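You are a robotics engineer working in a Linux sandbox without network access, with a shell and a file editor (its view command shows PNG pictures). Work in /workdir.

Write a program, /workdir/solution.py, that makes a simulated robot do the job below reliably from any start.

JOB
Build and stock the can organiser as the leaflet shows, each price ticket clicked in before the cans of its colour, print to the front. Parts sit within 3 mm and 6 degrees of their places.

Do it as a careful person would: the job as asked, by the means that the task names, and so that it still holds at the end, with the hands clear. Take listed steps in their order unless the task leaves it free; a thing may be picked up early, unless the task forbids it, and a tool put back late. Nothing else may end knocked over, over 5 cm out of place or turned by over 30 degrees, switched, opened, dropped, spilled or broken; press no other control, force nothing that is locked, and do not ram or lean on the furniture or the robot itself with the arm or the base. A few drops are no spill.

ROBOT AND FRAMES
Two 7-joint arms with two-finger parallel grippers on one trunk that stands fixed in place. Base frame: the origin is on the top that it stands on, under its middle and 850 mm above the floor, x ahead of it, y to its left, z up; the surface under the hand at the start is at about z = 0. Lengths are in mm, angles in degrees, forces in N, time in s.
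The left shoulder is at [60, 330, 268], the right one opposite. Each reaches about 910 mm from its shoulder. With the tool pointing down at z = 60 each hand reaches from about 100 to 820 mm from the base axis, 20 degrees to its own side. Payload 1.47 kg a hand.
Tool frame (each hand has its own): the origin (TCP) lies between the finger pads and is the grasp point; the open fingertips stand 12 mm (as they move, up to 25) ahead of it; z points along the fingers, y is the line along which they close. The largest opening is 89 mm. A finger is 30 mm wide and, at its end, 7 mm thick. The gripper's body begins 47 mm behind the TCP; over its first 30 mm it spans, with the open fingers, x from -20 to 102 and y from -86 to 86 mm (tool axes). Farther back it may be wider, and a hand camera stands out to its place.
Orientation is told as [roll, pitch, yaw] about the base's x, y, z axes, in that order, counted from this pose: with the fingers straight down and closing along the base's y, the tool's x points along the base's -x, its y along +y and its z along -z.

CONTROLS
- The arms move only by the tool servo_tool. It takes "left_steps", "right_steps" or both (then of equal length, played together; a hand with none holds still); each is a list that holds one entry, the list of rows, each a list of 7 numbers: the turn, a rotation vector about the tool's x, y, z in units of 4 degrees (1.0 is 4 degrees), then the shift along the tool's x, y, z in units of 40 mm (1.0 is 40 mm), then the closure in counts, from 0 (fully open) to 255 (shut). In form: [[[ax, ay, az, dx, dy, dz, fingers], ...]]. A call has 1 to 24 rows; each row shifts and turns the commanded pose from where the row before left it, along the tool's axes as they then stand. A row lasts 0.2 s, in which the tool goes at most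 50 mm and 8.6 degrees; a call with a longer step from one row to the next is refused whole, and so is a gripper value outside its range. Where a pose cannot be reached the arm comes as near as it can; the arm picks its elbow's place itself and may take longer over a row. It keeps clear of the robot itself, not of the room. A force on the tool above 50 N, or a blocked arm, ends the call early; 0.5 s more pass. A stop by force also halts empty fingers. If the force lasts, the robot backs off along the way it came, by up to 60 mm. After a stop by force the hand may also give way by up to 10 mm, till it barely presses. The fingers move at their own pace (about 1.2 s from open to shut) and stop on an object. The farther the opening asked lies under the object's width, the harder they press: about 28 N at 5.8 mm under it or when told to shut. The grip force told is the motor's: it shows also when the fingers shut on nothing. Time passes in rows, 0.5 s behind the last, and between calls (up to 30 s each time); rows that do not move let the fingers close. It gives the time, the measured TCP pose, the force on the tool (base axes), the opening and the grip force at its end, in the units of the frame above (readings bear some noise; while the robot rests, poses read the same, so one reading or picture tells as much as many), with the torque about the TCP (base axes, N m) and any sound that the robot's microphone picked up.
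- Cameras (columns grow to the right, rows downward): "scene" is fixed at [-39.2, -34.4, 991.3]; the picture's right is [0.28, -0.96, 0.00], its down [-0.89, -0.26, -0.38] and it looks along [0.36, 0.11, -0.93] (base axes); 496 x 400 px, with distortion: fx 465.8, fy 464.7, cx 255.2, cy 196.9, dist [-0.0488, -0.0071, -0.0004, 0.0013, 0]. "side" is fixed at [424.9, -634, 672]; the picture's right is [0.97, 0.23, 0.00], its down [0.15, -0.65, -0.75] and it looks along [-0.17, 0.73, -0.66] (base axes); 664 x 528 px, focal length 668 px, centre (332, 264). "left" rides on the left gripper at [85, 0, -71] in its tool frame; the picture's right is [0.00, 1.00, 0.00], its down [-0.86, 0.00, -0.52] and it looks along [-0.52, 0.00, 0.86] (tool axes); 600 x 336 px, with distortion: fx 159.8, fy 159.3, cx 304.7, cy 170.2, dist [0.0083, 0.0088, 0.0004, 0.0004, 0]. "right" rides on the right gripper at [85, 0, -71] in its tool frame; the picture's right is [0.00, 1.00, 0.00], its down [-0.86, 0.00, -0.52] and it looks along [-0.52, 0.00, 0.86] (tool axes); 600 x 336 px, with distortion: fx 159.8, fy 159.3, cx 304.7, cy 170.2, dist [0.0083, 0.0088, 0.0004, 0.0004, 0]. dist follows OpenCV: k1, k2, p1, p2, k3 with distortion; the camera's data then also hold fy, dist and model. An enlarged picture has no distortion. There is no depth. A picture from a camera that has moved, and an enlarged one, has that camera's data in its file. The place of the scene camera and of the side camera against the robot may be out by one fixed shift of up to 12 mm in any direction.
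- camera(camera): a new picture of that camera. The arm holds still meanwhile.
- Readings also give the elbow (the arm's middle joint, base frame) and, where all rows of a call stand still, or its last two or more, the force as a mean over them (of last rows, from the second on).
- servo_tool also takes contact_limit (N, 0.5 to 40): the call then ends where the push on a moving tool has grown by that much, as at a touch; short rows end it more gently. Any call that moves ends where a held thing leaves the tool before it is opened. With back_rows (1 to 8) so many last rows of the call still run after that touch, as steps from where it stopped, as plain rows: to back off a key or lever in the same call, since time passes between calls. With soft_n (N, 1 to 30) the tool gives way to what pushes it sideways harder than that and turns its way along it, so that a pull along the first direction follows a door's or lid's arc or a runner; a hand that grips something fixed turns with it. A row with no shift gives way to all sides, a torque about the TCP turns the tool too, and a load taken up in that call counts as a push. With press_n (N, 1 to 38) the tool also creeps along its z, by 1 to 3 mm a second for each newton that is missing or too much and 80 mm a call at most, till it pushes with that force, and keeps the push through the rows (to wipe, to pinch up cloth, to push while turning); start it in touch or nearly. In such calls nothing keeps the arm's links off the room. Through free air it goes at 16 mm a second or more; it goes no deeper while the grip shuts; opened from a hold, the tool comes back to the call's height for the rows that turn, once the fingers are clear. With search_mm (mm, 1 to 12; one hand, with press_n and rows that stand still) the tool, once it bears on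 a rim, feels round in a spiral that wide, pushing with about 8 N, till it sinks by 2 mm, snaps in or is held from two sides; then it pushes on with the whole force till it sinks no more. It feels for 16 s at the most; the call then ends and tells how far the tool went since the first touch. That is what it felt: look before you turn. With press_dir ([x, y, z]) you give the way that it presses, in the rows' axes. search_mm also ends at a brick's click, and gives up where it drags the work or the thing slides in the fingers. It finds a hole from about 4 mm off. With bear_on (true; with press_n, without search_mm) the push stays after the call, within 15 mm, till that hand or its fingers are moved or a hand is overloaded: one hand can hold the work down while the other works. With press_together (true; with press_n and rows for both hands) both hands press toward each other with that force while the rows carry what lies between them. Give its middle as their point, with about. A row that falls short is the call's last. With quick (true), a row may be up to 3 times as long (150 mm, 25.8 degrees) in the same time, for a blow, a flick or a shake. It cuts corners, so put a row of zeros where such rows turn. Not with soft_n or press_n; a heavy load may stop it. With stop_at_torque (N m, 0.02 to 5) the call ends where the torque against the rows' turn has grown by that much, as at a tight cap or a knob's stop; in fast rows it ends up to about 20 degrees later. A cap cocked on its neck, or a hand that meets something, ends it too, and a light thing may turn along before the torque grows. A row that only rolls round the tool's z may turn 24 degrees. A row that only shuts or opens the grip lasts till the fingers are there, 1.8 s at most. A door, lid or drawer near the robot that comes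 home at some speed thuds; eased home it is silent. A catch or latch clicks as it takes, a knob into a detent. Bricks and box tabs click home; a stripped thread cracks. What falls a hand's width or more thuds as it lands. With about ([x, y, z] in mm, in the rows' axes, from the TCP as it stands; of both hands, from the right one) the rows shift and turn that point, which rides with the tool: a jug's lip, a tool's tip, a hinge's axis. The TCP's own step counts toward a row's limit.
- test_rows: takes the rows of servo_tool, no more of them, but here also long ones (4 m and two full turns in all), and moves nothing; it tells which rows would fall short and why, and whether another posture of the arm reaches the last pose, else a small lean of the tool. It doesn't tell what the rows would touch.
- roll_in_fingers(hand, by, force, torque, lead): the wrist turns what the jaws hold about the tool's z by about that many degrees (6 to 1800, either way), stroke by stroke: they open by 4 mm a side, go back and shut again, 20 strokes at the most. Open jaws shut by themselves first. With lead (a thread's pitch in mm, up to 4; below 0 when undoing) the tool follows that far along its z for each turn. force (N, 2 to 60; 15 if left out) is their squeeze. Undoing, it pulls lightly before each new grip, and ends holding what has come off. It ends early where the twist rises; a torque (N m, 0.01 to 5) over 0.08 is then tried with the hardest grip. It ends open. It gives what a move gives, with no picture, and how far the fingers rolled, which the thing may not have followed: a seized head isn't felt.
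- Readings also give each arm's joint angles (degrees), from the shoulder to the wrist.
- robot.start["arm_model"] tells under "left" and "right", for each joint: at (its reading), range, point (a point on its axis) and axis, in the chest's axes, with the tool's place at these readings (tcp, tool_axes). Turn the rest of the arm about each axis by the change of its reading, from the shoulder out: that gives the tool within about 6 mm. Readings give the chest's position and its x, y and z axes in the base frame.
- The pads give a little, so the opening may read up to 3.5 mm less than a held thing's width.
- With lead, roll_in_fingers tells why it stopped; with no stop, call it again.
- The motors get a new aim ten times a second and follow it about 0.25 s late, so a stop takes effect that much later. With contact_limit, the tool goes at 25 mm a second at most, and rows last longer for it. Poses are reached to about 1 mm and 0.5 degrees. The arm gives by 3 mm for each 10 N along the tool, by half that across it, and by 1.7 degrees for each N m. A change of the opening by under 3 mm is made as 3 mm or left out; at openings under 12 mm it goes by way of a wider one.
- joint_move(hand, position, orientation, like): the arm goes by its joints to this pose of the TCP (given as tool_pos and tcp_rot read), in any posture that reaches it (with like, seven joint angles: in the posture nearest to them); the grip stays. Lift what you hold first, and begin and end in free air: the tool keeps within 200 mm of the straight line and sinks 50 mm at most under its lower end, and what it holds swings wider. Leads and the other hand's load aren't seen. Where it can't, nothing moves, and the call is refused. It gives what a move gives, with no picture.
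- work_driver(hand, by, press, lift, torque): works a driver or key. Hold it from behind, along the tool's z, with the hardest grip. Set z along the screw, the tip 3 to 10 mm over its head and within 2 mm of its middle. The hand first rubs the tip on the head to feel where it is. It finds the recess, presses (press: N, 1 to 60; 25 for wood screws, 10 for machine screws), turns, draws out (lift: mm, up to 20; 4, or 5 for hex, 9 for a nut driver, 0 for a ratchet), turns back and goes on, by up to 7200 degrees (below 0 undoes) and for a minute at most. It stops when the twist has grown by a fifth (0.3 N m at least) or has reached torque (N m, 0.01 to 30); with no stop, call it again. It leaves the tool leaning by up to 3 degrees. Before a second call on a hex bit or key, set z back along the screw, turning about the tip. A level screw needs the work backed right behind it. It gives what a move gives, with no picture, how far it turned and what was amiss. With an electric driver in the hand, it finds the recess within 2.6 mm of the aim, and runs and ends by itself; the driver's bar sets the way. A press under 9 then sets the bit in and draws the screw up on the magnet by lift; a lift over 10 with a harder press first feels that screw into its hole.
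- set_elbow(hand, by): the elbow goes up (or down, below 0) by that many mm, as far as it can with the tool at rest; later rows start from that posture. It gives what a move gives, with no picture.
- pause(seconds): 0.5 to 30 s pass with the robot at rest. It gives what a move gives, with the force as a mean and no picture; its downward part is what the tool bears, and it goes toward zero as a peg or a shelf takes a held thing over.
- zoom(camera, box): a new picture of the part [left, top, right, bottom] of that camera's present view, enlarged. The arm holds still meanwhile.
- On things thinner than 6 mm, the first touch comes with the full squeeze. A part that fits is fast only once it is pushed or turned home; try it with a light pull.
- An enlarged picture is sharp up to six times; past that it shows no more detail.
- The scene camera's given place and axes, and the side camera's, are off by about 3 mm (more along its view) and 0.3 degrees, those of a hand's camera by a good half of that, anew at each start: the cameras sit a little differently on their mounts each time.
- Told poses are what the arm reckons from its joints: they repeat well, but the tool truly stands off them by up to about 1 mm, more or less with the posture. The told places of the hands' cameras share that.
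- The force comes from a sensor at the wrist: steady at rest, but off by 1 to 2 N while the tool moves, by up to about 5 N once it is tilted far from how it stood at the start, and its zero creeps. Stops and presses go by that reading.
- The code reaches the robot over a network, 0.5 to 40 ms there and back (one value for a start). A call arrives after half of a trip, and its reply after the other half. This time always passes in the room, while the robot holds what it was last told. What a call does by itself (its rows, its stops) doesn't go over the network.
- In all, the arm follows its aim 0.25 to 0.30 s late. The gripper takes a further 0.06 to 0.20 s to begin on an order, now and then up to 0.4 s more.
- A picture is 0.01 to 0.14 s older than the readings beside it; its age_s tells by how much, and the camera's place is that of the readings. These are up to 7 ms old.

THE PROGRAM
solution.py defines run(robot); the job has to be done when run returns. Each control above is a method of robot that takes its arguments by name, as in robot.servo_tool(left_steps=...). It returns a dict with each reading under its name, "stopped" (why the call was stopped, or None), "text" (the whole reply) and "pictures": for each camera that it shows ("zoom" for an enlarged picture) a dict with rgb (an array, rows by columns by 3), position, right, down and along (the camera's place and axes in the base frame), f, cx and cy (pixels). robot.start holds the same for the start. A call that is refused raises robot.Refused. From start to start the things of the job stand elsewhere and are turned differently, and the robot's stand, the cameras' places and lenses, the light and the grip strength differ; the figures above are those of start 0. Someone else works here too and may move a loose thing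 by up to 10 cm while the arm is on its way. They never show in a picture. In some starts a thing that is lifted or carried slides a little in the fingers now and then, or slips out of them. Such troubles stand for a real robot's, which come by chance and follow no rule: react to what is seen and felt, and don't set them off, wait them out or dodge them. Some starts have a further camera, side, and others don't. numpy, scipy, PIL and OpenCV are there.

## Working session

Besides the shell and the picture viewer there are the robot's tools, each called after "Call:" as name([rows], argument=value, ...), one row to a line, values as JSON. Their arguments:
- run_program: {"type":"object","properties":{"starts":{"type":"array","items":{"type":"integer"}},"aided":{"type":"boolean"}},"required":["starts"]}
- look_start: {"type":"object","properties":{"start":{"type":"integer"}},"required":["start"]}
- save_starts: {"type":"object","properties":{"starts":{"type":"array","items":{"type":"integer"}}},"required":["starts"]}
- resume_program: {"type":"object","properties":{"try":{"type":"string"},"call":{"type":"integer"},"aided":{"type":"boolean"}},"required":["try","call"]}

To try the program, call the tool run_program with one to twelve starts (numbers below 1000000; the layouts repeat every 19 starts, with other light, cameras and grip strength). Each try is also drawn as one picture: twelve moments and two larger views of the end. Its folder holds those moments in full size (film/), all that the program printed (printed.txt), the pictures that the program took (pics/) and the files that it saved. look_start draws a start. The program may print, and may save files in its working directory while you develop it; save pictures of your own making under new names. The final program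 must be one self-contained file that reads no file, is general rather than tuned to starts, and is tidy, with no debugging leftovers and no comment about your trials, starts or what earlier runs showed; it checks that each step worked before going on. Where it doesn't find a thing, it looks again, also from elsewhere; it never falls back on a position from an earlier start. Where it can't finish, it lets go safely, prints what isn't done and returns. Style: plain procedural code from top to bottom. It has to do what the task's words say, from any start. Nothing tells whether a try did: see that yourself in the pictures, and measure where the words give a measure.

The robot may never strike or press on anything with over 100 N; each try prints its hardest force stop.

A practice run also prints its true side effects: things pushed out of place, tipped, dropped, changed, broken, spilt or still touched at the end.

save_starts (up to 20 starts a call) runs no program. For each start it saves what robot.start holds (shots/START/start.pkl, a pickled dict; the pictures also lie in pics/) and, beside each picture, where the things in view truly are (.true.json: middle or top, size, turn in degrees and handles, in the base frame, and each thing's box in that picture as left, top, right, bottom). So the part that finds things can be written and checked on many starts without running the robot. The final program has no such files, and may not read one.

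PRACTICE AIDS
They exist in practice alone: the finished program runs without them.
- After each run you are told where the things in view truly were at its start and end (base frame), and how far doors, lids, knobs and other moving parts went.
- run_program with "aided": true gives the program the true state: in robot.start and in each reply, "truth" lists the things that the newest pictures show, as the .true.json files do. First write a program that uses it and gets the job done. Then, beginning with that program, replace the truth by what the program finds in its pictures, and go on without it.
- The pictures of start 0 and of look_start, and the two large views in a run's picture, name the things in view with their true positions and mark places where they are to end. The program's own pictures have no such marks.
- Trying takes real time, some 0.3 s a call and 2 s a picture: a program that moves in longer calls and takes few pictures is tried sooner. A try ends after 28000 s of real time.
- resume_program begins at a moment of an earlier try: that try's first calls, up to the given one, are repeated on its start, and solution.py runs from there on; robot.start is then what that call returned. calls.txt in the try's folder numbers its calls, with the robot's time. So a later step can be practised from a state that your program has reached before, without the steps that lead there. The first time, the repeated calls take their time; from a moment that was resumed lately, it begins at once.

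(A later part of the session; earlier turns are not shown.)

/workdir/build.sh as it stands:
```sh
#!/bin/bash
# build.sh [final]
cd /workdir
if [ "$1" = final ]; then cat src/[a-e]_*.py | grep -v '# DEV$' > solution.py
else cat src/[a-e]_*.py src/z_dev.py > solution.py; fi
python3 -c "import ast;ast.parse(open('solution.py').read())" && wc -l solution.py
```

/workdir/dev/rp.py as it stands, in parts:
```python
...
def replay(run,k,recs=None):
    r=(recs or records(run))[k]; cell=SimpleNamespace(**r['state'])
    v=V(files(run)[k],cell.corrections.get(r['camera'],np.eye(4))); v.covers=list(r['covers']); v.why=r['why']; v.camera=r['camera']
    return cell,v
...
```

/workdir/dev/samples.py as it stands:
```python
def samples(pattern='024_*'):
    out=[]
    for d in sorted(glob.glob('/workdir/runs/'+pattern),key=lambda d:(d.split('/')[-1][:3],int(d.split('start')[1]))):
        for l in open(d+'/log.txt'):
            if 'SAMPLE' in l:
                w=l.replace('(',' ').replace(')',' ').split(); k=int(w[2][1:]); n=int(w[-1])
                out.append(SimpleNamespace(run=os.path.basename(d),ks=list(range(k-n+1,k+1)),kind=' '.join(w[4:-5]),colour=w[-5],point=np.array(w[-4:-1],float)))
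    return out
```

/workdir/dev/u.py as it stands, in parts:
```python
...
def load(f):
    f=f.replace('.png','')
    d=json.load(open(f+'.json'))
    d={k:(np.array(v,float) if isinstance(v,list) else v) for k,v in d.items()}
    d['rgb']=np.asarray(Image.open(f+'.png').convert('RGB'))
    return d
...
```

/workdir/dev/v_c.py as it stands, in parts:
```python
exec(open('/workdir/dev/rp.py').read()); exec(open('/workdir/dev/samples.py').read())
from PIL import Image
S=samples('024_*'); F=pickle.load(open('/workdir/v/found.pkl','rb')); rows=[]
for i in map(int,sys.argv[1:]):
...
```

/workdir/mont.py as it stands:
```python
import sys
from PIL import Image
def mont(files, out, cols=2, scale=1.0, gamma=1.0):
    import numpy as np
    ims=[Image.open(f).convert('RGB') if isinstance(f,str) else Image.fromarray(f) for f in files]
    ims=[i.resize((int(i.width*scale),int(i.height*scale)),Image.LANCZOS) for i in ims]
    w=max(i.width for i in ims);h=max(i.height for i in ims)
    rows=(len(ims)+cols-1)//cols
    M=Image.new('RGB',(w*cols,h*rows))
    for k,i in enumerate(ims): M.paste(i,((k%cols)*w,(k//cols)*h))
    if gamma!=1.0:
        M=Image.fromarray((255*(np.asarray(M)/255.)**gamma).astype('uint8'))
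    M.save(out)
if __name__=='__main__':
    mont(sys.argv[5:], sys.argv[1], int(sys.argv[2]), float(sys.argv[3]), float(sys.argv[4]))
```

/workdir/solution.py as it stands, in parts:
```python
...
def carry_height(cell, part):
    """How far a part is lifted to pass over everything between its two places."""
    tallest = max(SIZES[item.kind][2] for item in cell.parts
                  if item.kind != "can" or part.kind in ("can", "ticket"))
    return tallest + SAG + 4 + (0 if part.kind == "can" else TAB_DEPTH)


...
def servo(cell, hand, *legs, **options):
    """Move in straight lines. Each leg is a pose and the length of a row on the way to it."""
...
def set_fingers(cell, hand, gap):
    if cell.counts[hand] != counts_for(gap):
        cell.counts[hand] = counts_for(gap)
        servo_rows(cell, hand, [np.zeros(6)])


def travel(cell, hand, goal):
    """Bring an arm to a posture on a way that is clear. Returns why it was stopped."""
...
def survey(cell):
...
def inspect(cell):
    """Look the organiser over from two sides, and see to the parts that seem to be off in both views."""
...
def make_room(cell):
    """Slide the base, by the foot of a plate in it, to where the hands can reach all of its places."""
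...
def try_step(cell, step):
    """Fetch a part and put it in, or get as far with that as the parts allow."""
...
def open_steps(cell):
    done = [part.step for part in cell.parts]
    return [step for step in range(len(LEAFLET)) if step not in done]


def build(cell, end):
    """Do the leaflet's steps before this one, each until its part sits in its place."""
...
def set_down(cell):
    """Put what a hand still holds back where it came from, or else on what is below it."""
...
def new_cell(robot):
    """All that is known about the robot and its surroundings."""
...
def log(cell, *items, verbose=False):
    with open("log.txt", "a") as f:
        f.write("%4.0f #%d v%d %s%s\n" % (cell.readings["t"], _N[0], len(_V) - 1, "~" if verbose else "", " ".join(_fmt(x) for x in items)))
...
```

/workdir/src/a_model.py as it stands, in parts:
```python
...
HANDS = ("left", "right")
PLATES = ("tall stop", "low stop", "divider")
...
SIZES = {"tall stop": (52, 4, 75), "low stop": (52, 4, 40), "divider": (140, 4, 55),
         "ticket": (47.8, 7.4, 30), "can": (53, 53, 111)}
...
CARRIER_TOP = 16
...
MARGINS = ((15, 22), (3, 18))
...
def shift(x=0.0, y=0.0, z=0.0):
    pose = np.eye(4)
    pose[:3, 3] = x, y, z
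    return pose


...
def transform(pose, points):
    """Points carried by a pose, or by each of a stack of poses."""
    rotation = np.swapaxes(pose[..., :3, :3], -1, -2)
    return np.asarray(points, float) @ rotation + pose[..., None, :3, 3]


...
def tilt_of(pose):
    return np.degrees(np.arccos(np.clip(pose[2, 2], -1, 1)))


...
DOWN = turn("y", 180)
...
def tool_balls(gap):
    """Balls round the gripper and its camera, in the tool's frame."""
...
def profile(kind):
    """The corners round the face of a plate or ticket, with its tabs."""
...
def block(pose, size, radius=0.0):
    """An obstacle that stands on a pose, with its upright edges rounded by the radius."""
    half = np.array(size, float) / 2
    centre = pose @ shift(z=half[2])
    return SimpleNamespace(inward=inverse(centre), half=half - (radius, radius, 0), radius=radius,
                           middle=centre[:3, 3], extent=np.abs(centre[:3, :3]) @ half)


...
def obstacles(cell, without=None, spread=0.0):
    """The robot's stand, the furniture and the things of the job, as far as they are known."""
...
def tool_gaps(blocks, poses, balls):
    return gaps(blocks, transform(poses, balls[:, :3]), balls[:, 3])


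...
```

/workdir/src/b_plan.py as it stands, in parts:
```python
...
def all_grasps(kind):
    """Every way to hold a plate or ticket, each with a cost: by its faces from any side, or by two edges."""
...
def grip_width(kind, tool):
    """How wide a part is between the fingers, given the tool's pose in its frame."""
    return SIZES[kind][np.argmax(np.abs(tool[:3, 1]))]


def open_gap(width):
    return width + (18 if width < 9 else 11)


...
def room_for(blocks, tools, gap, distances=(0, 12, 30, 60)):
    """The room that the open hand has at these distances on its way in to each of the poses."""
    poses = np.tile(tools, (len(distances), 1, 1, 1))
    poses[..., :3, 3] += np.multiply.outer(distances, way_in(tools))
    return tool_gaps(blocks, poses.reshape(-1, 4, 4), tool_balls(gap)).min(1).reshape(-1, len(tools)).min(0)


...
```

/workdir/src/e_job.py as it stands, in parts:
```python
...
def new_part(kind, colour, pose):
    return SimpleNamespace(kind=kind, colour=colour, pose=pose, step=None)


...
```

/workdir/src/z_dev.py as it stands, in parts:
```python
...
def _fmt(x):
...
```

View /workdir/v/a.png

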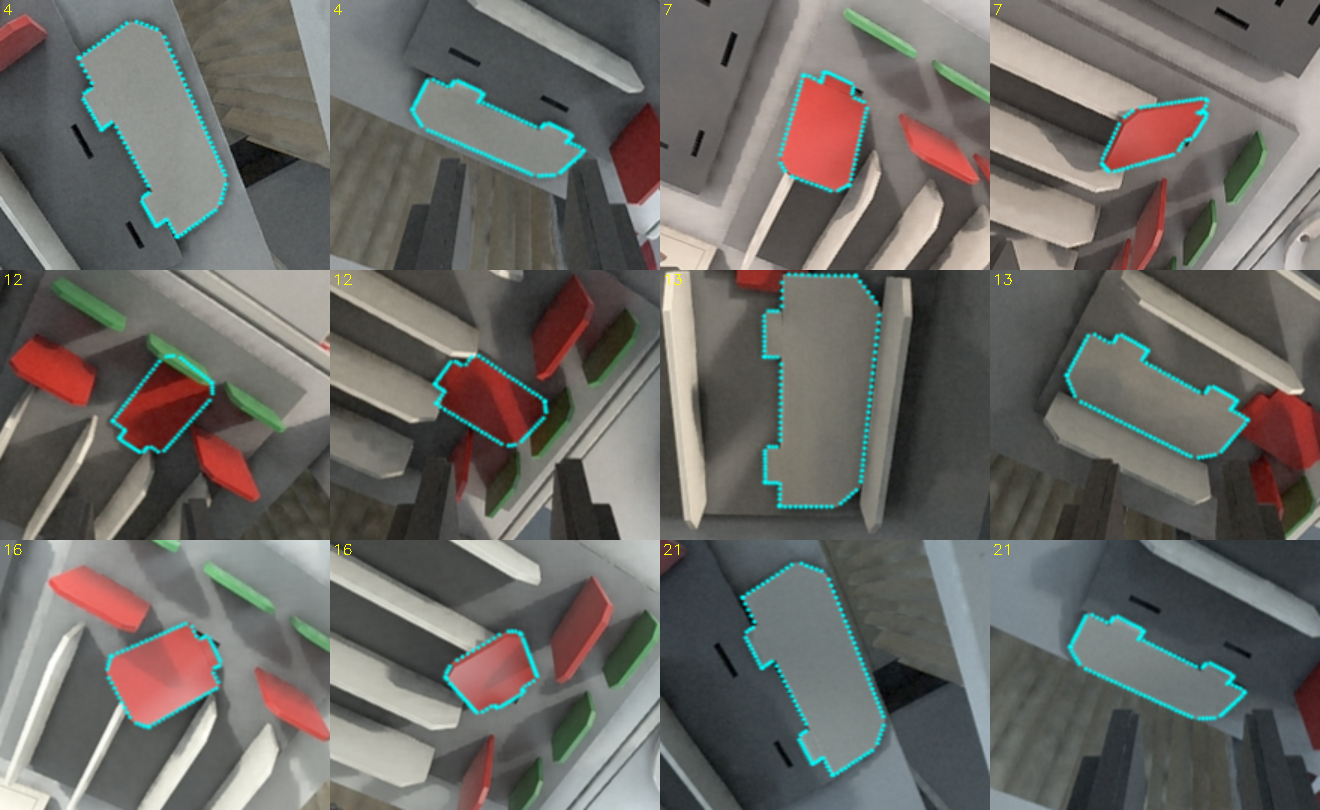

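```bash
cd /workdir && cat > dev/t_dbg.py <<'E'
exec(open('/workdir/dev/rp.py').read()); exec(open('/workdir/dev/samples.py').read())
S=samples('024_*'); F=pickle.load(open('/workdir/v/found.pkl','rb'))
for i in map(int,sys.argv[1:]):
    s=S[i]; cell,_=replay(s.run,s.ks[-1]); cell.failed={h:[] for h in HANDS}; cell.margins=MARGINS[1]
    part=new_part(s.kind,s.colour,F[i]); cell.parts.append(part)
    blocks,pose=obstacles(cell,part),part.pose
    lowest = transform(pose, profile(part.kind))[:, 2].min() - abs(pose[2, 1]) * SIZES[part.kind][1] / 2
    floor = block(shift(*pose[:2, 3], min(lowest, CARRIER_TOP) - 50), (400, 400, 50))
    o=[]
    for tool,cost in all_grasps(part.kind):
        w=grip_width(part.kind,tool); t=tilt_of(pose@tool@DOWN)
        if t<75:
            r=room_for(blocks+[floor],(pose@tool)[None],open_gap(w))[0]
            g=tool_gaps(blocks+[floor],(pose@tool)[None],tool_balls(open_gap(w)))[0]
            o.append((r,t,w,tool[:3,3],g.argmin(),len(g),room_for(blocks+[floor],(pose@tool)[None],w+5)[0]))
    print(i,s.kind,'lowest',lowest,cell.anchor)
    for x in sorted(o,key=lambda x:-x[0])[:6]: print('   ',_fmt(list(x)))
E
python3 dev/t_dbg.py 4 7 12 13 16 21
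```

```text
4 divider lowest 0.20589637585516907 [309.59 501.62   0.  ]
    (-36.7 73.7 4 (48.9 0.00 -19.0) 19 37 -36.7)
    (-36.7 73.7 4 (48.9 -0.00 -19.0) 19 37 -36.7)
    (-37.7 72.2 4 (40.0 0.00 -10.0) 25 37 -37.7)
    (-37.7 72.2 4 (40.0 -0.00 -10.0) 25 37 -37.7)
    (-38.4 74.1 4 (31.1 0.00 -19.0) 25 37 -38.4)
    (-38.4 74.1 4 (31.1 -0.00 -19.0) 25 37 -38.4)
7 tall stop lowest 12.577760737873032 [317.31 360.67   0.  ]
    (0.10 34.8 52 (-0.00 23.7 69.9) 25 38 0.78)
    (0.10 34.8 52 (0.00 23.7 69.9) 25 38 0.78)
    (-0.06 34.8 52 (0.00 23.7 8.9) 37 38 2.0)
    (-1.7 34.8 52 (-0.00 15.7 8.9) 37 38 -2.3)
    (-1.7 34.8 52 (0.00 15.7 8.9) 37 38 -2.3)
    (-3.0 34.8 52 (0.00 15.7 69.9) 25 38 0.11)
12 tall stop lowest 15.539069099089335 [341.03 350.43   0.  ]
    (-5.0 0.84 52 (0.00 20.7 63.0) 22 38 -5.3)
    (-5.0 0.84 52 (0.00 20.7 63.0) 22 38 -5.3)
    (-5.1 0.84 52 (0.00 12.7 15.0) 19 38 -6.2)
    (-5.1 0.84 52 (0.00 12.7 15.0) 19 38 -6.2)
    (-5.2 0.84 52 (0.00 20.7 15.0) 19 38 -4.7)
    (-5.2 0.84 52 (0.00 20.7 15.0) 19 38 -4.7)
13 divider lowest 14.714583495444575 [341.03 350.43   0.  ]
    (-5.2 15.3 55 (-6.7 23.1 27.5) 26 37 -8.2)
    (-5.2 15.3 55 (-6.7 23.1 27.5) 26 37 -8.2)
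    (-5.3 15.2 55 (6.7 23.1 27.5) 26 37 -8.3)
    (-5.3 2.7 55 (0.00 20.2 27.5) 26 37 -8.3)
    (-5.3 2.7 55 (0.00 20.2 27.5) 26 37 -8.3)
    (-5.6 15.3 55 (-6.7 15.1 27.5) 26 37 -8.6)
16 tall stop lowest 13.220623321993614 [306.86 353.89   0.  ]
    (-2.9 32.0 52 (0.00 23.7 21.9) 20 38 -1.4)
    (-2.9 32.0 52 (-0.00 23.7 21.9) 20 38 -1.4)
    (-4.3 32.0 52 (-0.00 15.7 21.9) 26 38 -4.1)
    (-4.3 32.0 52 (0.00 15.7 21.9) 26 38 -4.1)
    (-4.4 48.6 4 (-0.00 0.00 82.0) 24 38 -4.8)
    (-4.4 48.6 4 (0.00 -0.00 82.0) 24 38 -4.8)
21 divider lowest 0.6666962456755638 [349.19 507.82   0.  ]
    (-38.7 74.0 4 (-40.0 0.00 -10.0) 24 37 -38.7)
    (-38.7 74.0 4 (-40.0 -0.00 -10.0) 24 37 -38.7)
    (-38.7 74.0 4 (40.0 0.00 -10.0) 24 37 -38.7)
    (-38.7 74.0 4 (40.0 -0.00 -10.0) 24 37 -38.7)
    (-39.4 74.0 4 (40.0 0.00 -21.0) 25 37 -39.4)
    (-39.4 74.0 4 (40.0 -0.00 -21.0) 25 37 -39.4)
```

```bash
cd /workdir && python3 - <<'E'
s=open('dev/t_dbg.py').read()
s=s.replace("part=new_part(s.kind,s.colour,F[i]); cell.parts.append(part)","cell.parts=[p for p in cell.parts if p.kind!=s.kind and (s.kind!='divider' or 'stop' not in p.kind)]; part=new_part(s.kind,s.colour,F[i]); cell.parts.append(part)")
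open('dev/t_dbg.py','w').write(s)
E
python3 dev/t_dbg.py 4 7 12 13 16 21
```

```text
4 divider lowest 0.20589637585516907 [309.59 501.62   0.  ]
    (-16.7 72.2 4 (40.0 0.00 -21.0) 28 29 -11.4)
    (-16.7 72.2 4 (40.0 -0.00 -21.0) 28 29 -11.4)
    (-17.3 72.2 4 (-40.0 0.00 -21.0) 28 29 -12.0)
    (-18.4 73.7 4 (48.9 0.00 -19.0) 28 29 -13.1)
    (-18.4 73.7 4 (48.9 -0.00 -19.0) 28 29 -13.1)
    (-18.8 74.1 4 (31.1 0.00 -19.0) 28 29 -13.5)
7 tall stop lowest 12.577760737873032 [317.31 360.67   0.  ]
    (11.9 34.8 52 (0.00 23.7 21.9) 35 36 12.6)
    (7.0 34.8 52 (0.00 15.7 21.9) 35 36 7.4)
    (7.0 34.8 52 (-0.00 15.7 21.9) 35 36 7.4)
    (3.5 34.8 52 (0.00 23.7 8.9) 35 36 2.9)
    (2.3 34.8 52 (-0.00 23.7 21.9) 4 36 2.3)
    (0.10 34.8 52 (-0.00 23.7 69.9) 23 36 0.78)
12 tall stop lowest 15.539069099089335 [341.03 350.43   0.  ]
    (3.3 15.7 52 (0.00 23.7 21.9) 35 36 2.1)
    (3.3 15.7 52 (-0.00 23.7 21.9) 35 36 2.1)
    (3.1 0.84 52 (0.00 20.7 15.0) 35 36 1.8)
    (3.1 0.84 52 (0.00 20.7 15.0) 35 36 1.8)
    (0.05 15.7 52 (0.00 23.7 8.9) 23 36 2.2)
    (0.05 15.7 52 (-0.00 23.7 8.9) 23 36 2.2)
13 divider lowest 14.714583495444575 [341.03 350.43   0.  ]
    (2.7 15.2 55 (6.7 23.1 27.5) 28 29 1.5)
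    (2.7 15.2 55 (6.7 23.1 27.5) 28 29 1.5)
    (2.6 15.3 55 (-6.7 23.1 27.5) 28 29 1.4)
    (2.6 15.3 55 (-6.7 23.1 27.5) 28 29 1.4)
    (2.4 2.7 55 (0.00 20.2 27.5) 28 29 1.1)
    (2.4 2.7 55 (0.00 20.2 27.5) 28 29 1.1)
16 tall stop lowest 13.220623321993614 [306.86 353.89   0.  ]
    (15.4 32.0 52 (0.00 23.7 69.9) 22 36 16.8)
    (15.4 32.0 52 (-0.00 23.7 69.9) 22 36 16.8)
    (15.4 45.5 52 (0.00 20.7 63.0) 24 36 15.8)
    (15.4 45.5 52 (0.00 20.7 63.0) 24 36 15.8)
    (11.6 45.5 52 (0.00 12.7 63.0) 22 36 12.8)
    (10.7 32.0 52 (0.00 15.7 69.9) 22 36 12.2)
21 divider lowest 0.6666962456755638 [349.19 507.82   0.  ]
    (-20.4 74.0 4 (-40.0 0.00 -21.0) 28 29 -15.0)
    (-21.3 74.0 4 (40.0 0.00 -21.0) 28 29 -15.9)
    (-21.3 74.0 4 (40.0 -0.00 -21.0) 28 29 -15.9)
    (-23.5 74.0 4 (-40.0 0.00 -10.0) 28 29 -18.1)
    (-24.3 74.0 4 (40.0 0.00 -10.0) 28 29 -18.9)
    (-24.3 74.0 4 (40.0 -0.00 -10.0) 28 29 -18.9)
```

```bash
cd /workdir && cat > dev/x_drop2.py <<'E'


_deliver = deliver
_todo = {}
def deliver(cell, step, stopover):
    if _todo.pop(step, None):
        rng = _todo["rng"]; hand = cell.active; part = cell.held[hand].part; over = cell.aim[hand]
        h = rng.uniform(0, 55)
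        off = part.pose[:3, 1] * rng.uniform(1.5, 3.5) * rng.choice([-1, 1]) + part.pose[:3, 0] * rng.normal() * 1.5
        servo(cell, hand, (shift(*off) @ shift(z=-h) @ over, 30))
        set_fingers(cell, hand, open_gap(cell.held[hand].width) + 4)
        servo(cell, hand, (over, 30))
        set_fingers(cell, hand, 0)
        log(cell, "FORCED DROP from", carry_height(cell, part) - h, off)
    return _deliver(cell, step, stopover)


def run(robot):
    cell = new_cell(robot)
    try:
        survey(cell)
        rng = _todo["rng"] = np.random.default_rng(int(abs(cell.corrections["left"][0, 3]) * 1000))
        for step in (rng.integers(0, 3), rng.integers(3, 6), rng.integers(6, 10), rng.integers(16, 19)):
            _todo[int(step)] = True
        build(cell, 10)
        make_room(cell)
        inspect(cell, PLATES)
        for step in (16, 17, 18):
            for _ in range(8):
                if step in open_steps(cell):
                    try_step(cell, step)
    except (RuntimeError, robot.Refused) as trouble:
        print("Stopped:", trouble)
        set_down(cell)
    for hand in cell.rest:
        travel(cell, hand, cell.rest[hand])
    print("open", open_steps(cell))
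    log(cell, "end", _time.time() - _T0)
E
./build.sh && cat dev/x_drop2.py >> solution.py
```

```text
2015 solution.py
```

Call:
run_program(starts=[0,4,7,11,14,15], aided=true)

```text
start 0: the program ran to its end; ended at 845 s after 537 calls; force stops 1, the hardest at 50 N; side effects: none; picture: runs/026_start0/film.png
truly, at the start (base frame, mm): organiser base middle [287.0, 57.0, 9.0], turned -89.0 degrees; lane divider middle [355.0, 391.0, 39.0], turned 0.0 degrees; lane divider middle [355.0, 335.0, 39.0], turned 0.0 degrees; lane divider middle [355.0, 279.0, 39.0], turned 0.0 degrees; lane divider middle [355.0, 223.0, 39.0], turned 0.0 degrees; low stop middle [205.0, 379.0, 31.0], turned -90.0 degrees; low stop middle [205.0, 307.0, 31.0], turned -90.0 degrees; low stop middle [205.0, 235.0, 31.0], turned -90.0 degrees; tall stop middle [250.0, 379.0, 49.0], turned -90.0 degrees; tall stop middle [250.0, 307.0, 49.0], turned -90.0 degrees; tall stop middle [250.0, 235.0, 49.0], turned -90.0 degrees; stout can middle [285.0, -274.0, 72.0], turned 4.0 degrees; stout can middle [375.0, -124.0, 72.0], turned -21.0 degrees; pale ale can middle [276.0, -130.0, 72.0], turned 29.0 degrees; pale ale can middle [380.0, -196.0, 72.0], turned 4.0 degrees; pilsner can middle [280.0, -202.0, 72.0], turned 54.0 degrees
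truly, at the end (base frame, mm): organiser base middle [287.0, 57.0, 9.0], turned -89.0 degrees; lane divider middle [296.0, -42.0, 41.0], turned -180.0 degrees; lane divider middle [295.0, 25.0, 41.0], turned 1.0 degrees; lane divider middle [315.0, 57.0, 75.0], turned 91.0 degrees; lane divider middle [295.0, 88.0, 41.0], turned 1.0 degrees; low stop middle [233.0, -9.0, 33.0], turned 90.0 degrees; low stop middle [233.0, 57.0, 33.0], turned -89.0 degrees; low stop middle [232.0, 122.0, 33.0], turned 91.0 degrees; tall stop middle [351.0, 58.0, 51.0], turned -89.0 degrees; tall stop middle [350.0, -8.0, 51.0], turned -89.0 degrees; tall stop middle [348.0, 124.0, 51.0], turned -89.0 degrees; stout can middle [285.0, -274.0, 72.0], turned 4.0 degrees; stout can middle [375.0, -124.0, 72.0], turned -21.0 degrees; pale ale can middle [276.0, -130.0, 72.0], turned 29.0 degrees; pale ale can middle [380.0, -196.0, 72.0], turned 4.0 degrees; pilsner can middle [280.0, -202.0, 72.0], turned 54.0 degrees
Stopped: the left arm cannot get out of the way: stopped (left hand): the arm was blocked (forearm on something outside); the commanded pose is now the measured one
open [9, 10, 11, 12, 13, 14, 15, 16, 17, 18]

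start 4: the program ran to its end; ended at 401 s after 279 calls; force stops 0; side effects: none; picture: runs/026_start4/film.png
truly, at the start (base frame, mm): organiser base middle [259.0, 265.0, 9.0], turned -88.0 degrees; lane divider middle [355.0, 591.0, 39.0], turned 0.0 degrees; lane divider middle [355.0, 535.0, 39.0], turned 0.0 degrees; lane divider middle [355.0, 479.0, 39.0], turned 0.0 degrees; lane divider middle [355.0, 423.0, 39.0], turned 0.0 degrees; low stop middle [205.0, 579.0, 31.0], turned -90.0 degrees; low stop middle [205.0, 507.0, 31.0], turned -90.0 degrees; low stop middle [205.0, 435.0, 31.0], turned -90.0 degrees; tall stop middle [250.0, 579.0, 49.0], turned -90.0 degrees; tall stop middle [250.0, 507.0, 49.0], turned -90.0 degrees; tall stop middle [250.0, 435.0, 49.0], turned -90.0 degrees; stout can middle [280.0, -79.0, 72.0], turned 0.0 degrees; stout can middle [364.0, 76.0, 72.0], turned -8.0 degrees; pale ale can middle [280.0, 65.0, 72.0], turned 25.0 degrees; pale ale can middle [380.0, -7.0, 72.0], turned 0.0 degrees; pilsner can middle [280.0, -7.0, 72.0], turned 50.0 degrees
truly, at the end (base frame, mm): organiser base middle [259.0, 265.0, 9.0], turned -88.0 degrees; lane divider middle [354.0, 576.0, 39.0], turned 2.0 degrees; lane divider middle [356.0, 520.0, 39.0], turned 2.0 degrees; lane divider middle [358.0, 464.0, 39.0], turned 2.0 degrees; lane divider middle [360.0, 407.0, 39.0], turned 2.0 degrees; low stop middle [207.0, 196.0, 33.0], turned -89.0 degrees; low stop middle [210.0, 540.0, 42.0], turned 9.0 degrees; low stop middle [209.0, 414.0, 31.0], turned -88.0 degrees; tall stop middle [321.0, 266.0, 51.0], turned -88.0 degrees; tall stop middle [323.0, 200.0, 51.0], turned -88.0 degrees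; tall stop middle [319.0, 332.0, 51.0], turned -88.0 degrees; stout can middle [280.0, -79.0, 72.0], turned 0.0 degrees; stout can middle [364.0, 76.0, 72.0], turned -8.0 degrees; pale ale can middle [280.0, 65.0, 72.0], turned 25.0 degrees; pale ale can middle [380.0, -7.0, 72.0], turned 0.0 degrees; pilsner can middle [280.0, -7.0, 72.0], turned 50.0 degrees
Stopped: no hand can bring the low stop to its place
open [4, 5, 6, 7, 8, 9, 10, 11, 12, 13, 14, 15, 16, 17, 18]

start 7: the program ran to its end; ended at 240 s after 162 calls; force stops 0; side effects: none; picture: runs/026_start7/film.png
truly, at the start (base frame, mm): organiser base middle [316.0, 103.0, 9.0], turned -87.0 degrees; lane divider middle [358.0, 447.0, 39.0], turned 2.0 degrees; lane divider middle [360.0, 391.0, 39.0], turned 2.0 degrees; lane divider middle [362.0, 335.0, 39.0], turned 2.0 degrees; lane divider middle [365.0, 279.0, 39.0], turned 2.0 degrees; low stop middle [208.0, 429.0, 31.0], turned -88.0 degrees; low stop middle [211.0, 357.0, 31.0], turned -88.0 degrees; low stop middle [214.0, 285.0, 31.0], turned -88.0 degrees; tall stop middle [253.0, 431.0, 49.0], turned -88.0 degrees; tall stop middle [256.0, 359.0, 49.0], turned -88.0 degrees; tall stop middle [259.0, 287.0, 49.0], turned -88.0 degrees; stout can middle [280.0, -229.0, 72.0], turned 0.0 degrees; stout can middle [370.0, -77.0, 72.0], turned 81.0 degrees; pale ale can middle [272.0, -69.0, 72.0], turned -31.0 degrees; pale ale can middle [380.0, -157.0, 72.0], turned 0.0 degrees; pilsner can middle [280.0, -157.0, 72.0], turned 50.0 degrees
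truly, at the end (base frame, mm): organiser base middle [316.0, 103.0, 9.0], turned -87.0 degrees; lane divider middle [358.0, 447.0, 39.0], turned 2.0 degrees; lane divider middle [360.0, 391.0, 39.0], turned 2.0 degrees; lane divider middle [362.0, 335.0, 39.0], turned 2.0 degrees; lane divider middle [365.0, 279.0, 39.0], turned 3.0 degrees; low stop middle [208.0, 429.0, 31.0], turned -88.0 degrees; low stop middle [211.0, 357.0, 31.0], turned -88.0 degrees; low stop middle [214.0, 285.0, 31.0], turned -88.0 degrees; tall stop middle [378.0, 105.0, 51.0], turned -87.0 degrees; tall stop middle [380.0, 39.0, 51.0], turned -87.0 degrees; tall stop middle [266.0, 307.0, 18.0], turned 85.0 degrees; stout can middle [280.0, -229.0, 72.0], turned 0.0 degrees; stout can middle [370.0, -77.0, 72.0], turned 81.0 degrees; pale ale can middle [272.0, -69.0, 72.0], turned -31.0 degrees; pale ale can middle [380.0, -157.0, 72.0], turned 0.0 degrees; pilsner can middle [280.0, -157.0, 72.0], turned 50.0 degrees
Stopped: no hand can bring the tall stop to its place
open [2, 3, 4, 5, 6, 7, 8, 9, 10, 11, 12, 13, 14, 15, 16, 17, 18]

start 11: the program ran to its end; ended at 373 s after 254 calls; force stops 0; side effects: none; picture: runs/026_start11/film.png
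truly, at the start (base frame, mm): organiser base middle [326.0, 107.0, 9.0], turned -93.0 degrees; lane divider middle [390.0, 439.0, 39.0], turned -1.0 degrees; lane divider middle [389.0, 383.0, 39.0], turned -1.0 degrees; lane divider middle [388.0, 327.0, 39.0], turned -1.0 degrees; lane divider middle [386.0, 271.0, 39.0], turned -1.0 degrees; low stop middle [240.0, 431.0, 31.0], turned -91.0 degrees; low stop middle [238.0, 359.0, 31.0], turned -91.0 degrees; low stop middle [237.0, 287.0, 31.0], turned -91.0 degrees; tall stop middle [285.0, 430.0, 49.0], turned -91.0 degrees; tall stop middle [283.0, 358.0, 49.0], turned -91.0 degrees; tall stop middle [282.0, 286.0, 49.0], turned -91.0 degrees; stout can middle [330.0, -226.0, 72.0], turned -1.0 degrees; stout can middle [434.0, -85.0, 72.0], turned -26.0 degrees; pale ale can middle [334.0, -82.0, 72.0], turned 24.0 degrees; pale ale can middle [432.0, -157.0, 72.0], turned -1.0 degrees; pilsner can middle [332.0, -154.0, 72.0], turned 49.0 degrees
truly, at the end (base frame, mm): organiser base middle [326.0, 107.0, 9.0], turned -93.0 degrees; lane divider middle [390.0, 439.0, 39.0], turned -1.0 degrees; lane divider middle [389.0, 383.0, 39.0], turned -1.0 degrees; lane divider middle [388.0, 327.0, 39.0], turned -1.0 degrees; lane divider middle [386.0, 271.0, 39.0], turned -1.0 degrees; low stop middle [269.0, 44.0, 33.0], turned 87.0 degrees; low stop middle [462.0, 184.0, 2.0], turned -115.0 degrees; low stop middle [237.0, 287.0, 31.0], turned -91.0 degrees; tall stop middle [389.0, 103.0, 51.0], turned -94.0 degrees; tall stop middle [385.0, 37.0, 51.0], turned -94.0 degrees; tall stop middle [393.0, 169.0, 51.0], turned -93.0 degrees; stout can middle [330.0, -226.0, 72.0], turned -1.0 degrees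; stout can middle [434.0, -85.0, 72.0], turned -26.0 degrees; pale ale can middle [334.0, -82.0, 72.0], turned 24.0 degrees; pale ale can middle [432.0, -157.0, 72.0], turned -1.0 degrees; pilsner can middle [332.0, -154.0, 72.0], turned 49.0 degrees
Stopped: the low stop does not go into its place
open [4, 5, 6, 7, 8, 9, 10, 11, 12, 13, 14, 15, 16, 17, 18]

start 14: the program ran to its end; ended at 501 s after 351 calls; force stops 0; side effects: none; picture: runs/026_start14/film.png
truly, at the start (base frame, mm): organiser base middle [334.0, 101.0, 9.0], turned -91.0 degrees; lane divider middle [355.0, 441.0, 39.0], turned 0.0 degrees; lane divider middle [355.0, 385.0, 39.0], turned 0.0 degrees; lane divider middle [355.0, 329.0, 39.0], turned 0.0 degrees; lane divider middle [355.0, 273.0, 39.0], turned 0.0 degrees; low stop middle [205.0, 429.0, 31.0], turned -90.0 degrees; low stop middle [205.0, 357.0, 31.0], turned -90.0 degrees; low stop middle [205.0, 285.0, 31.0], turned -90.0 degrees; tall stop middle [250.0, 429.0, 49.0], turned -90.0 degrees; tall stop middle [250.0, 357.0, 49.0], turned -90.0 degrees; tall stop middle [250.0, 285.0, 49.0], turned -90.0 degrees; stout can middle [280.0, -229.0, 72.0], turned 0.0 degrees; stout can middle [397.0, -86.0, 72.0], turned -103.0 degrees; pale ale can middle [290.0, -68.0, 72.0], turned -82.0 degrees; pale ale can middle [380.0, -157.0, 72.0], turned 0.0 degrees; pilsner can middle [280.0, -157.0, 72.0], turned 50.0 degrees
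truly, at the end (base frame, mm): organiser base middle [334.0, 101.0, 9.0], turned -91.0 degrees; lane divider middle [355.0, 441.0, 39.0], turned 0.0 degrees; lane divider middle [355.0, 385.0, 39.0], turned 0.0 degrees; lane divider middle [355.0, 329.0, 39.0], turned 0.0 degrees; lane divider middle [355.0, 273.0, 39.0], turned 0.0 degrees; low stop middle [279.0, 36.0, 33.0], turned 90.0 degrees; low stop middle [280.0, 102.0, 33.0], turned -91.0 degrees; low stop middle [140.0, 281.0, 2.0], turned -89.0 degrees; tall stop middle [415.0, 101.0, 52.0], turned -91.0 degrees; tall stop middle [396.0, 35.0, 51.0], turned -90.0 degrees; tall stop middle [396.0, 165.0, 44.0], turned -1.0 degrees; stout can middle [280.0, -229.0, 72.0], turned 0.0 degrees; stout can middle [397.0, -86.0, 72.0], turned -103.0 degrees; pale ale can middle [290.0, -68.0, 72.0], turned -82.0 degrees; pale ale can middle [380.0, -157.0, 72.0], turned 0.0 degrees; pilsner can middle [280.0, -157.0, 72.0], turned 50.0 degrees
Stopped: no hand can bring a green low stop to its place
open [5, 6, 7, 8, 9, 10, 11, 12, 13, 14, 15, 16, 17, 18]

start 15: the program ran to its end; ended at 785 s after 536 calls; force stops 0; side effects: none; picture: runs/026_start15/film.png
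truly, at the start (base frame, mm): organiser base middle [357.0, 263.0, 9.0], turned -91.0 degrees; lane divider middle [396.0, 597.0, 39.0], turned 1.0 degrees; lane divider middle [397.0, 541.0, 39.0], turned 1.0 degrees; lane divider middle [399.0, 485.0, 39.0], turned 1.0 degrees; lane divider middle [400.0, 429.0, 39.0], turned 1.0 degrees; low stop middle [246.0, 582.0, 31.0], turned -89.0 degrees; low stop middle [248.0, 510.0, 31.0], turned -89.0 degrees; low stop middle [250.0, 438.0, 31.0], turned -89.0 degrees; tall stop middle [291.0, 583.0, 49.0], turned -89.0 degrees; tall stop middle [293.0, 511.0, 49.0], turned -89.0 degrees; tall stop middle [295.0, 439.0, 49.0], turned -89.0 degrees; stout can middle [324.0, -71.0, 72.0], turned -5.0 degrees; stout can middle [435.0, 64.0, 72.0], turned -30.0 degrees; pale ale can middle [335.0, 72.0, 72.0], turned 20.0 degrees; pale ale can middle [429.0, -7.0, 72.0], turned -5.0 degrees; pilsner can middle [330.0, 1.0, 72.0], turned 45.0 degrees
truly, at the end (base frame, mm): organiser base middle [357.0, 263.0, 9.0], turned -91.0 degrees; lane divider middle [363.0, 163.0, 41.0], turned -1.0 degrees; lane divider middle [364.0, 230.0, 41.0], turned -1.0 degrees; lane divider middle [366.0, 296.0, 41.0], turned -1.0 degrees; lane divider middle [367.0, 361.0, 41.0], turned -1.0 degrees; low stop middle [302.0, 198.0, 33.0], turned 89.0 degrees; low stop middle [303.0, 264.0, 33.0], turned -91.0 degrees; low stop middle [304.0, 330.0, 33.0], turned -91.0 degrees; tall stop middle [419.0, 262.0, 51.0], turned -91.0 degrees; tall stop middle [417.0, 195.0, 51.0], turned -91.0 degrees; tall stop middle [420.0, 327.0, 51.0], turned -91.0 degrees; stout can middle [324.0, -71.0, 72.0], turned -5.0 degrees; stout can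 middle [435.0, 65.0, 72.0], turned -30.0 degrees; pale ale can middle [335.0, 72.0, 72.0], turned 20.0 degrees; pale ale can middle [429.0, -7.0, 72.0], turned -5.0 degrees; pilsner can middle [330.0, 1.0, 72.0], turned 45.0 degrees
open [10, 11, 12, 13, 14, 15]
```

```bash
cd /workdir && show(){ grep -v '~' runs/$1/log.txt | sed -n '/FORCED/,$p' | sed 's/  */ /g' | cut -c1-190; }; show 026_start0 | awk '/FORCED/{n=22} n>0{print; n--}' | head -120; echo ......; show 026_start0 | tail -32
```

```text
 179 #138 v34 FORCED DROP from 57.4 (1.9 -1.8 -0.01)
 179 #138 v34 SLIPPED OUT ()
 179 #138 v34 2 tall stop red right lean 0 cost 6.3 None
 182 #142 v35 seen None 0.00 False False true d(6.6 20.4 -30.5) yaw -7 tilt 90
 182 #142 v35 LOST tall stop red <250.5 234.6 16.0|-90.1> None ()
 195 #152 v36 carrier (0.56 0.23) 0.75
 210 #164 v40 spotted tall stop red <225.2 259.8 18.8|81.8> 0.92 tilt 90.2 true d(-0.30 -0.10 -0.70) yaw 0 tilt 90 (0.92 0.91 0.24 0.22 0.13 0.12 0.06 0.06 0.06 0.00 0.00 0.92 0.92 0.28 0.25
 210 #164 v40 2 tall stop red right lean (fallen 0.20 1 52 12.1 7) cost 27.7 None
 236 #175 v41 seen <225.3 259.9 18.6|81.8> 0.92 (0.32 0.15) 90.3 true d(-0.50 -0.30 -0.40) yaw 0 tilt 90
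 240 #177 v41 reached -3.0 (-1.1 -2.2 5.4)
 244 #180 v41 NO DELIVERY None
 244 #180 v41 hand-over options (2.0 2.0 5.1 5.1 5.4)
 244 #180 v41 meeting 2.0 ((318.4 47.1 357.1))
 276 #192 v41 taker None (-0.62 0.10 0.36) true d(0.20 0.00 -0.50) yaw 0 tilt 51
 281 #195 v41 HANDED OVER True
 292 #203 v43 load true d(0.60 0.90 -0.50) yaw 0 tilt 0
 296 #205 v43 down 0.90 0 (0.30 -0.40 0.90) ()
 300 #209 v44 seen <347.9 124.2 18.0|90.2> 0.98 (0.36 0.45) 0.45 true d(-0.10 -0.20 0.50) yaw 0 tilt 0
 300 #209 v44 check <-0.3 -0.2 0.0|180.0> 0.26 0.45
 300 #209 v44 3 low stop green right lean 15 cost 20.6 None
 316 #220 v45 seen <205.7 379.0 16.0|-90.1> 1.0 (0.05 0.15) 0.15 true d(-0.70 -0.00 -0.00) yaw 0 tilt 0
 331 #230 v47 load true d(0.50 -0.50 -0.40) yaw 0 tilt 0
 381 #269 v53 FORCED DROP from 95.3 (-3.0 -1.4 -0.01)
 381 #269 v53 SLIPPED OUT (thud)
 381 #269 v53 5 low stop green right lean 0 cost 0.98 None
 384 #273 v54 seen None 0.00 False False 
 384 #273 v54 LOST low stop green <205.4 235.1 16.0|-90.1> None (thud)
 400 #283 v55 carrier (0.44 0.14) 0.83
 413 #295 v59 spotted low stop green <122.0 222.2 1.4|100.7> 0.83 tilt 85.7 true d(0.30 -0.00 -0.60) yaw 0 tilt 90 (0.83 0.83 0.82 0.33 0.31 0.28 0.21 0.20 0.16 0.10 0.07 0.00 0.00 0.00 0.00
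 413 #295 v59 5 low stop green right lean (fallen 10.7 2 52 11.4 6) cost 45.3 None
 440 #306 v60 seen <121.5 221.6 1.3|100.8> 1.0 (0.81 0.19) 85.5 true d(0.80 0.60 -0.40) yaw 0 tilt 90
 445 #308 v60 reached -4.8 (-0.60 -1.0 3.3)
 449 #311 v60 NO DELIVERY None
 449 #311 v60 hand-over options (67.0 67.0 68.5 68.5 71.0)
 449 #311 v60 meeting 0.80 ((387.1 10.5 386.5))
 470 #320 v60 taker None (-0.26 0.10 -0.72) true d(0.10 -0.50 -0.60) yaw 0 tilt 125
 474 #323 v60 HANDED OVER True
 481 #326 v60 NO DELIVERY None
 481 #326 v60 hand-over options (2.5 2.5 5.5 5.5 5.6)
 481 #326 v60 meeting 2.2 ((380.0 7.5 390.0))
 502 #334 v60 taker None (0.36 -0.68 -0.00) true d(0.10 -1.3 0.80) yaw -2 tilt 91
 506 #337 v60 HANDED OVER True
 518 #346 v62 load true d(-0.30 0.70 1.8) yaw 0 tilt 1
 522 #348 v62 down 8.2 0 (-0.10 0.00 0.40) ()
 618 #418 v72 FORCED DROP from 69.7 (-1.4 -3.0 -0.00)
 618 #418 v72 SLIPPED OUT ()
 618 #418 v72 8 divider white left lean 0 cost 2.6 None
 621 #422 v73 seen None 0.33 False False true d(-1.8 -16.1 -20.5) yaw 1 tilt 90
 621 #422 v73 LOST divider white <355.8 279.2 16.0|-0.5> None ()
 623 #425 v74 carrier (0.83 0.21) 0.98
 636 #437 v78 spotted divider white <353.6 285.6 19.2|0.5> 0.96 tilt 91.9 true d(0.20 -0.10 -0.40) yaw 0 tilt 90 (0.96 0.96 0.96 0.96 0.95 0.95 0.71 0.70 0.66 0.64 0.61 0.56 0.34 0.31 0.29 0
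 636 #437 v78 8 divider white left lean 0 cost 5.0 None
 653 #440 v79 seen <355.6 222.4 16.1|-0.5> 0.95 (0.65 0.83) 0.83 true d(0.40 0.20 0.40) yaw 0 tilt 0
 664 #449 v81 load true d(0.10 -0.00 -0.10) yaw 0 tilt 0
 669 #451 v81 down -0.10 0 (-0.30 1.2 0.70) ()
 672 #455 v82 seen <294.9 90.5 18.0|0.1> 0.98 (0.48 0.15) 0.02 true d(0.10 -0.50 0.50) yaw 0 tilt 0
 672 #455 v82 check <0.4 -0.2 0.0|-0.2> 0.48 0.02
 672 #455 v82 9 divider white left lean (fallen 1.9 1 55 23.8 5) cost 21.3 None
 676 #459 v83 seen <353.5 285.6 18.7|0.5> 0.94 (0.45 0.18) 91.7 true d(0.30 -0.10 -0.10) yaw 0 tilt 90
 681 #461 v83 reached -1.4 (-0.10 -0.20 1.5)
 683 #463 v83 STOP servo_tool stopped in row 1 (left hand): the force on the tool passed its limit at 50 N (the readings are from after the 
 683 #463 v83 GRIP FAILED -1.4 <356.1 255.7 45.5|-179.4> 24.1
 687 #465 v83 9 divider white left lean (fallen 1.7 1 55 23.6 5) cost 22.8 None
 689 #468 v84 seen None 0.10 False False true d(3.3 6.9 -0.10) yaw 0 tilt 90
 689 #468 v84 LOST divider white <353.5 285.6 18.7|0.5> None ()
 705 #483 v89 spotted divider white <356.9 292.2 19.2|0.0> 0.93 tilt 91.0 true d(0.10 0.30 -0.80) yaw 0 tilt 90 (0.93 0.93 0.92 0.92 0.91 0.91 0.42 0.37 0.33 0.20 0.18 0.14 0.12 0.09 0.07 0.
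......
 672 #455 v82 seen <294.9 90.5 18.0|0.1> 0.98 (0.48 0.15) 0.02 true d(0.10 -0.50 0.50) yaw 0 tilt 0
 672 #455 v82 check <0.4 -0.2 0.0|-0.2> 0.48 0.02
 672 #455 v82 9 divider white left lean (fallen 1.9 1 55 23.8 5) cost 21.3 None
 676 #459 v83 seen <353.5 285.6 18.7|0.5> 0.94 (0.45 0.18) 91.7 true d(0.30 -0.10 -0.10) yaw 0 tilt 90
 681 #461 v83 reached -1.4 (-0.10 -0.20 1.5)
 683 #463 v83 STOP servo_tool stopped in row 1 (left hand): the force on the tool passed its limit at 50 N (the readings are from after the 
 683 #463 v83 GRIP FAILED -1.4 <356.1 255.7 45.5|-179.4> 24.1
 687 #465 v83 9 divider white left lean (fallen 1.7 1 55 23.6 5) cost 22.8 None
 689 #468 v84 seen None 0.10 False False true d(3.3 6.9 -0.10) yaw 0 tilt 90
 689 #468 v84 LOST divider white <353.5 285.6 18.7|0.5> None ()
 705 #483 v89 spotted divider white <356.9 292.2 19.2|0.0> 0.93 tilt 91.0 true d(0.10 0.30 -0.80) yaw 0 tilt 90 (0.93 0.93 0.92 0.92 0.91 0.91 0.42 0.37 0.33 0.20 0.18 0.14 0.12 0.09 0.07 0.
 705 #483 v89 9 divider white right lean (fallen 0.97 1 55 24.9 4) cost 21.2 None
 732 #494 v90 seen <357.1 292.2 18.8|0.3> 0.93 (0.41 0.27) 90.9 true d(-0.20 0.30 -0.50) yaw 0 tilt 90
 736 #496 v90 reached -2.6 (-1.2 -1.2 3.9)
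 741 #499 v90 NO DELIVERY None
 741 #499 v90 hand-over options (63.3 63.3 67.0 67.0 67.0)
 741 #499 v90 meeting 1.0 ((291.0 53.9 349.8))
 762 #506 v90 STOP joint_move stopped (left hand): the arm was blocked (forearm on something outside); the commanded pose is now the measure
 764 #507 v90 NO DELIVERY None
 764 #507 v90 hand-over options (63.3 63.3 67.0 67.0 67.0)
 764 #507 v90 meeting 1.0 ((291.0 53.9 349.8))
 776 #510 v90 REFUSED left (21.5 -71.8 -3.7 149.0 33.6 65.6 3.1) it found no way there; nothing moved
 778 #511 v90 NO DELIVERY None
 778 #511 v90 hand-over options (63.3 63.3 67.0 67.0 67.0)
 778 #511 v90 meeting 1.0 ((291.0 53.9 349.8))
 793 #515 v90 STOP joint_move stopped (left hand): the arm was blocked (forearm on something outside); the commanded pose is now the measure
 797 #518 v90 NO DELIVERY None
 797 #518 v90 hand-over options (63.3 63.3 67.0 67.0 67.0)
 797 #518 v90 meeting 1.0 ((291.0 53.9 349.8))
 812 #522 v90 STOP joint_move stopped (left hand): the arm was blocked (forearm on something outside); the commanded pose is now the measure
 813 #523 v90 STOP joint_move stopped (left hand): the arm was blocked (forearm on something outside); the commanded pose is now the measure
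 845 #536 v90 end 1678.4
```

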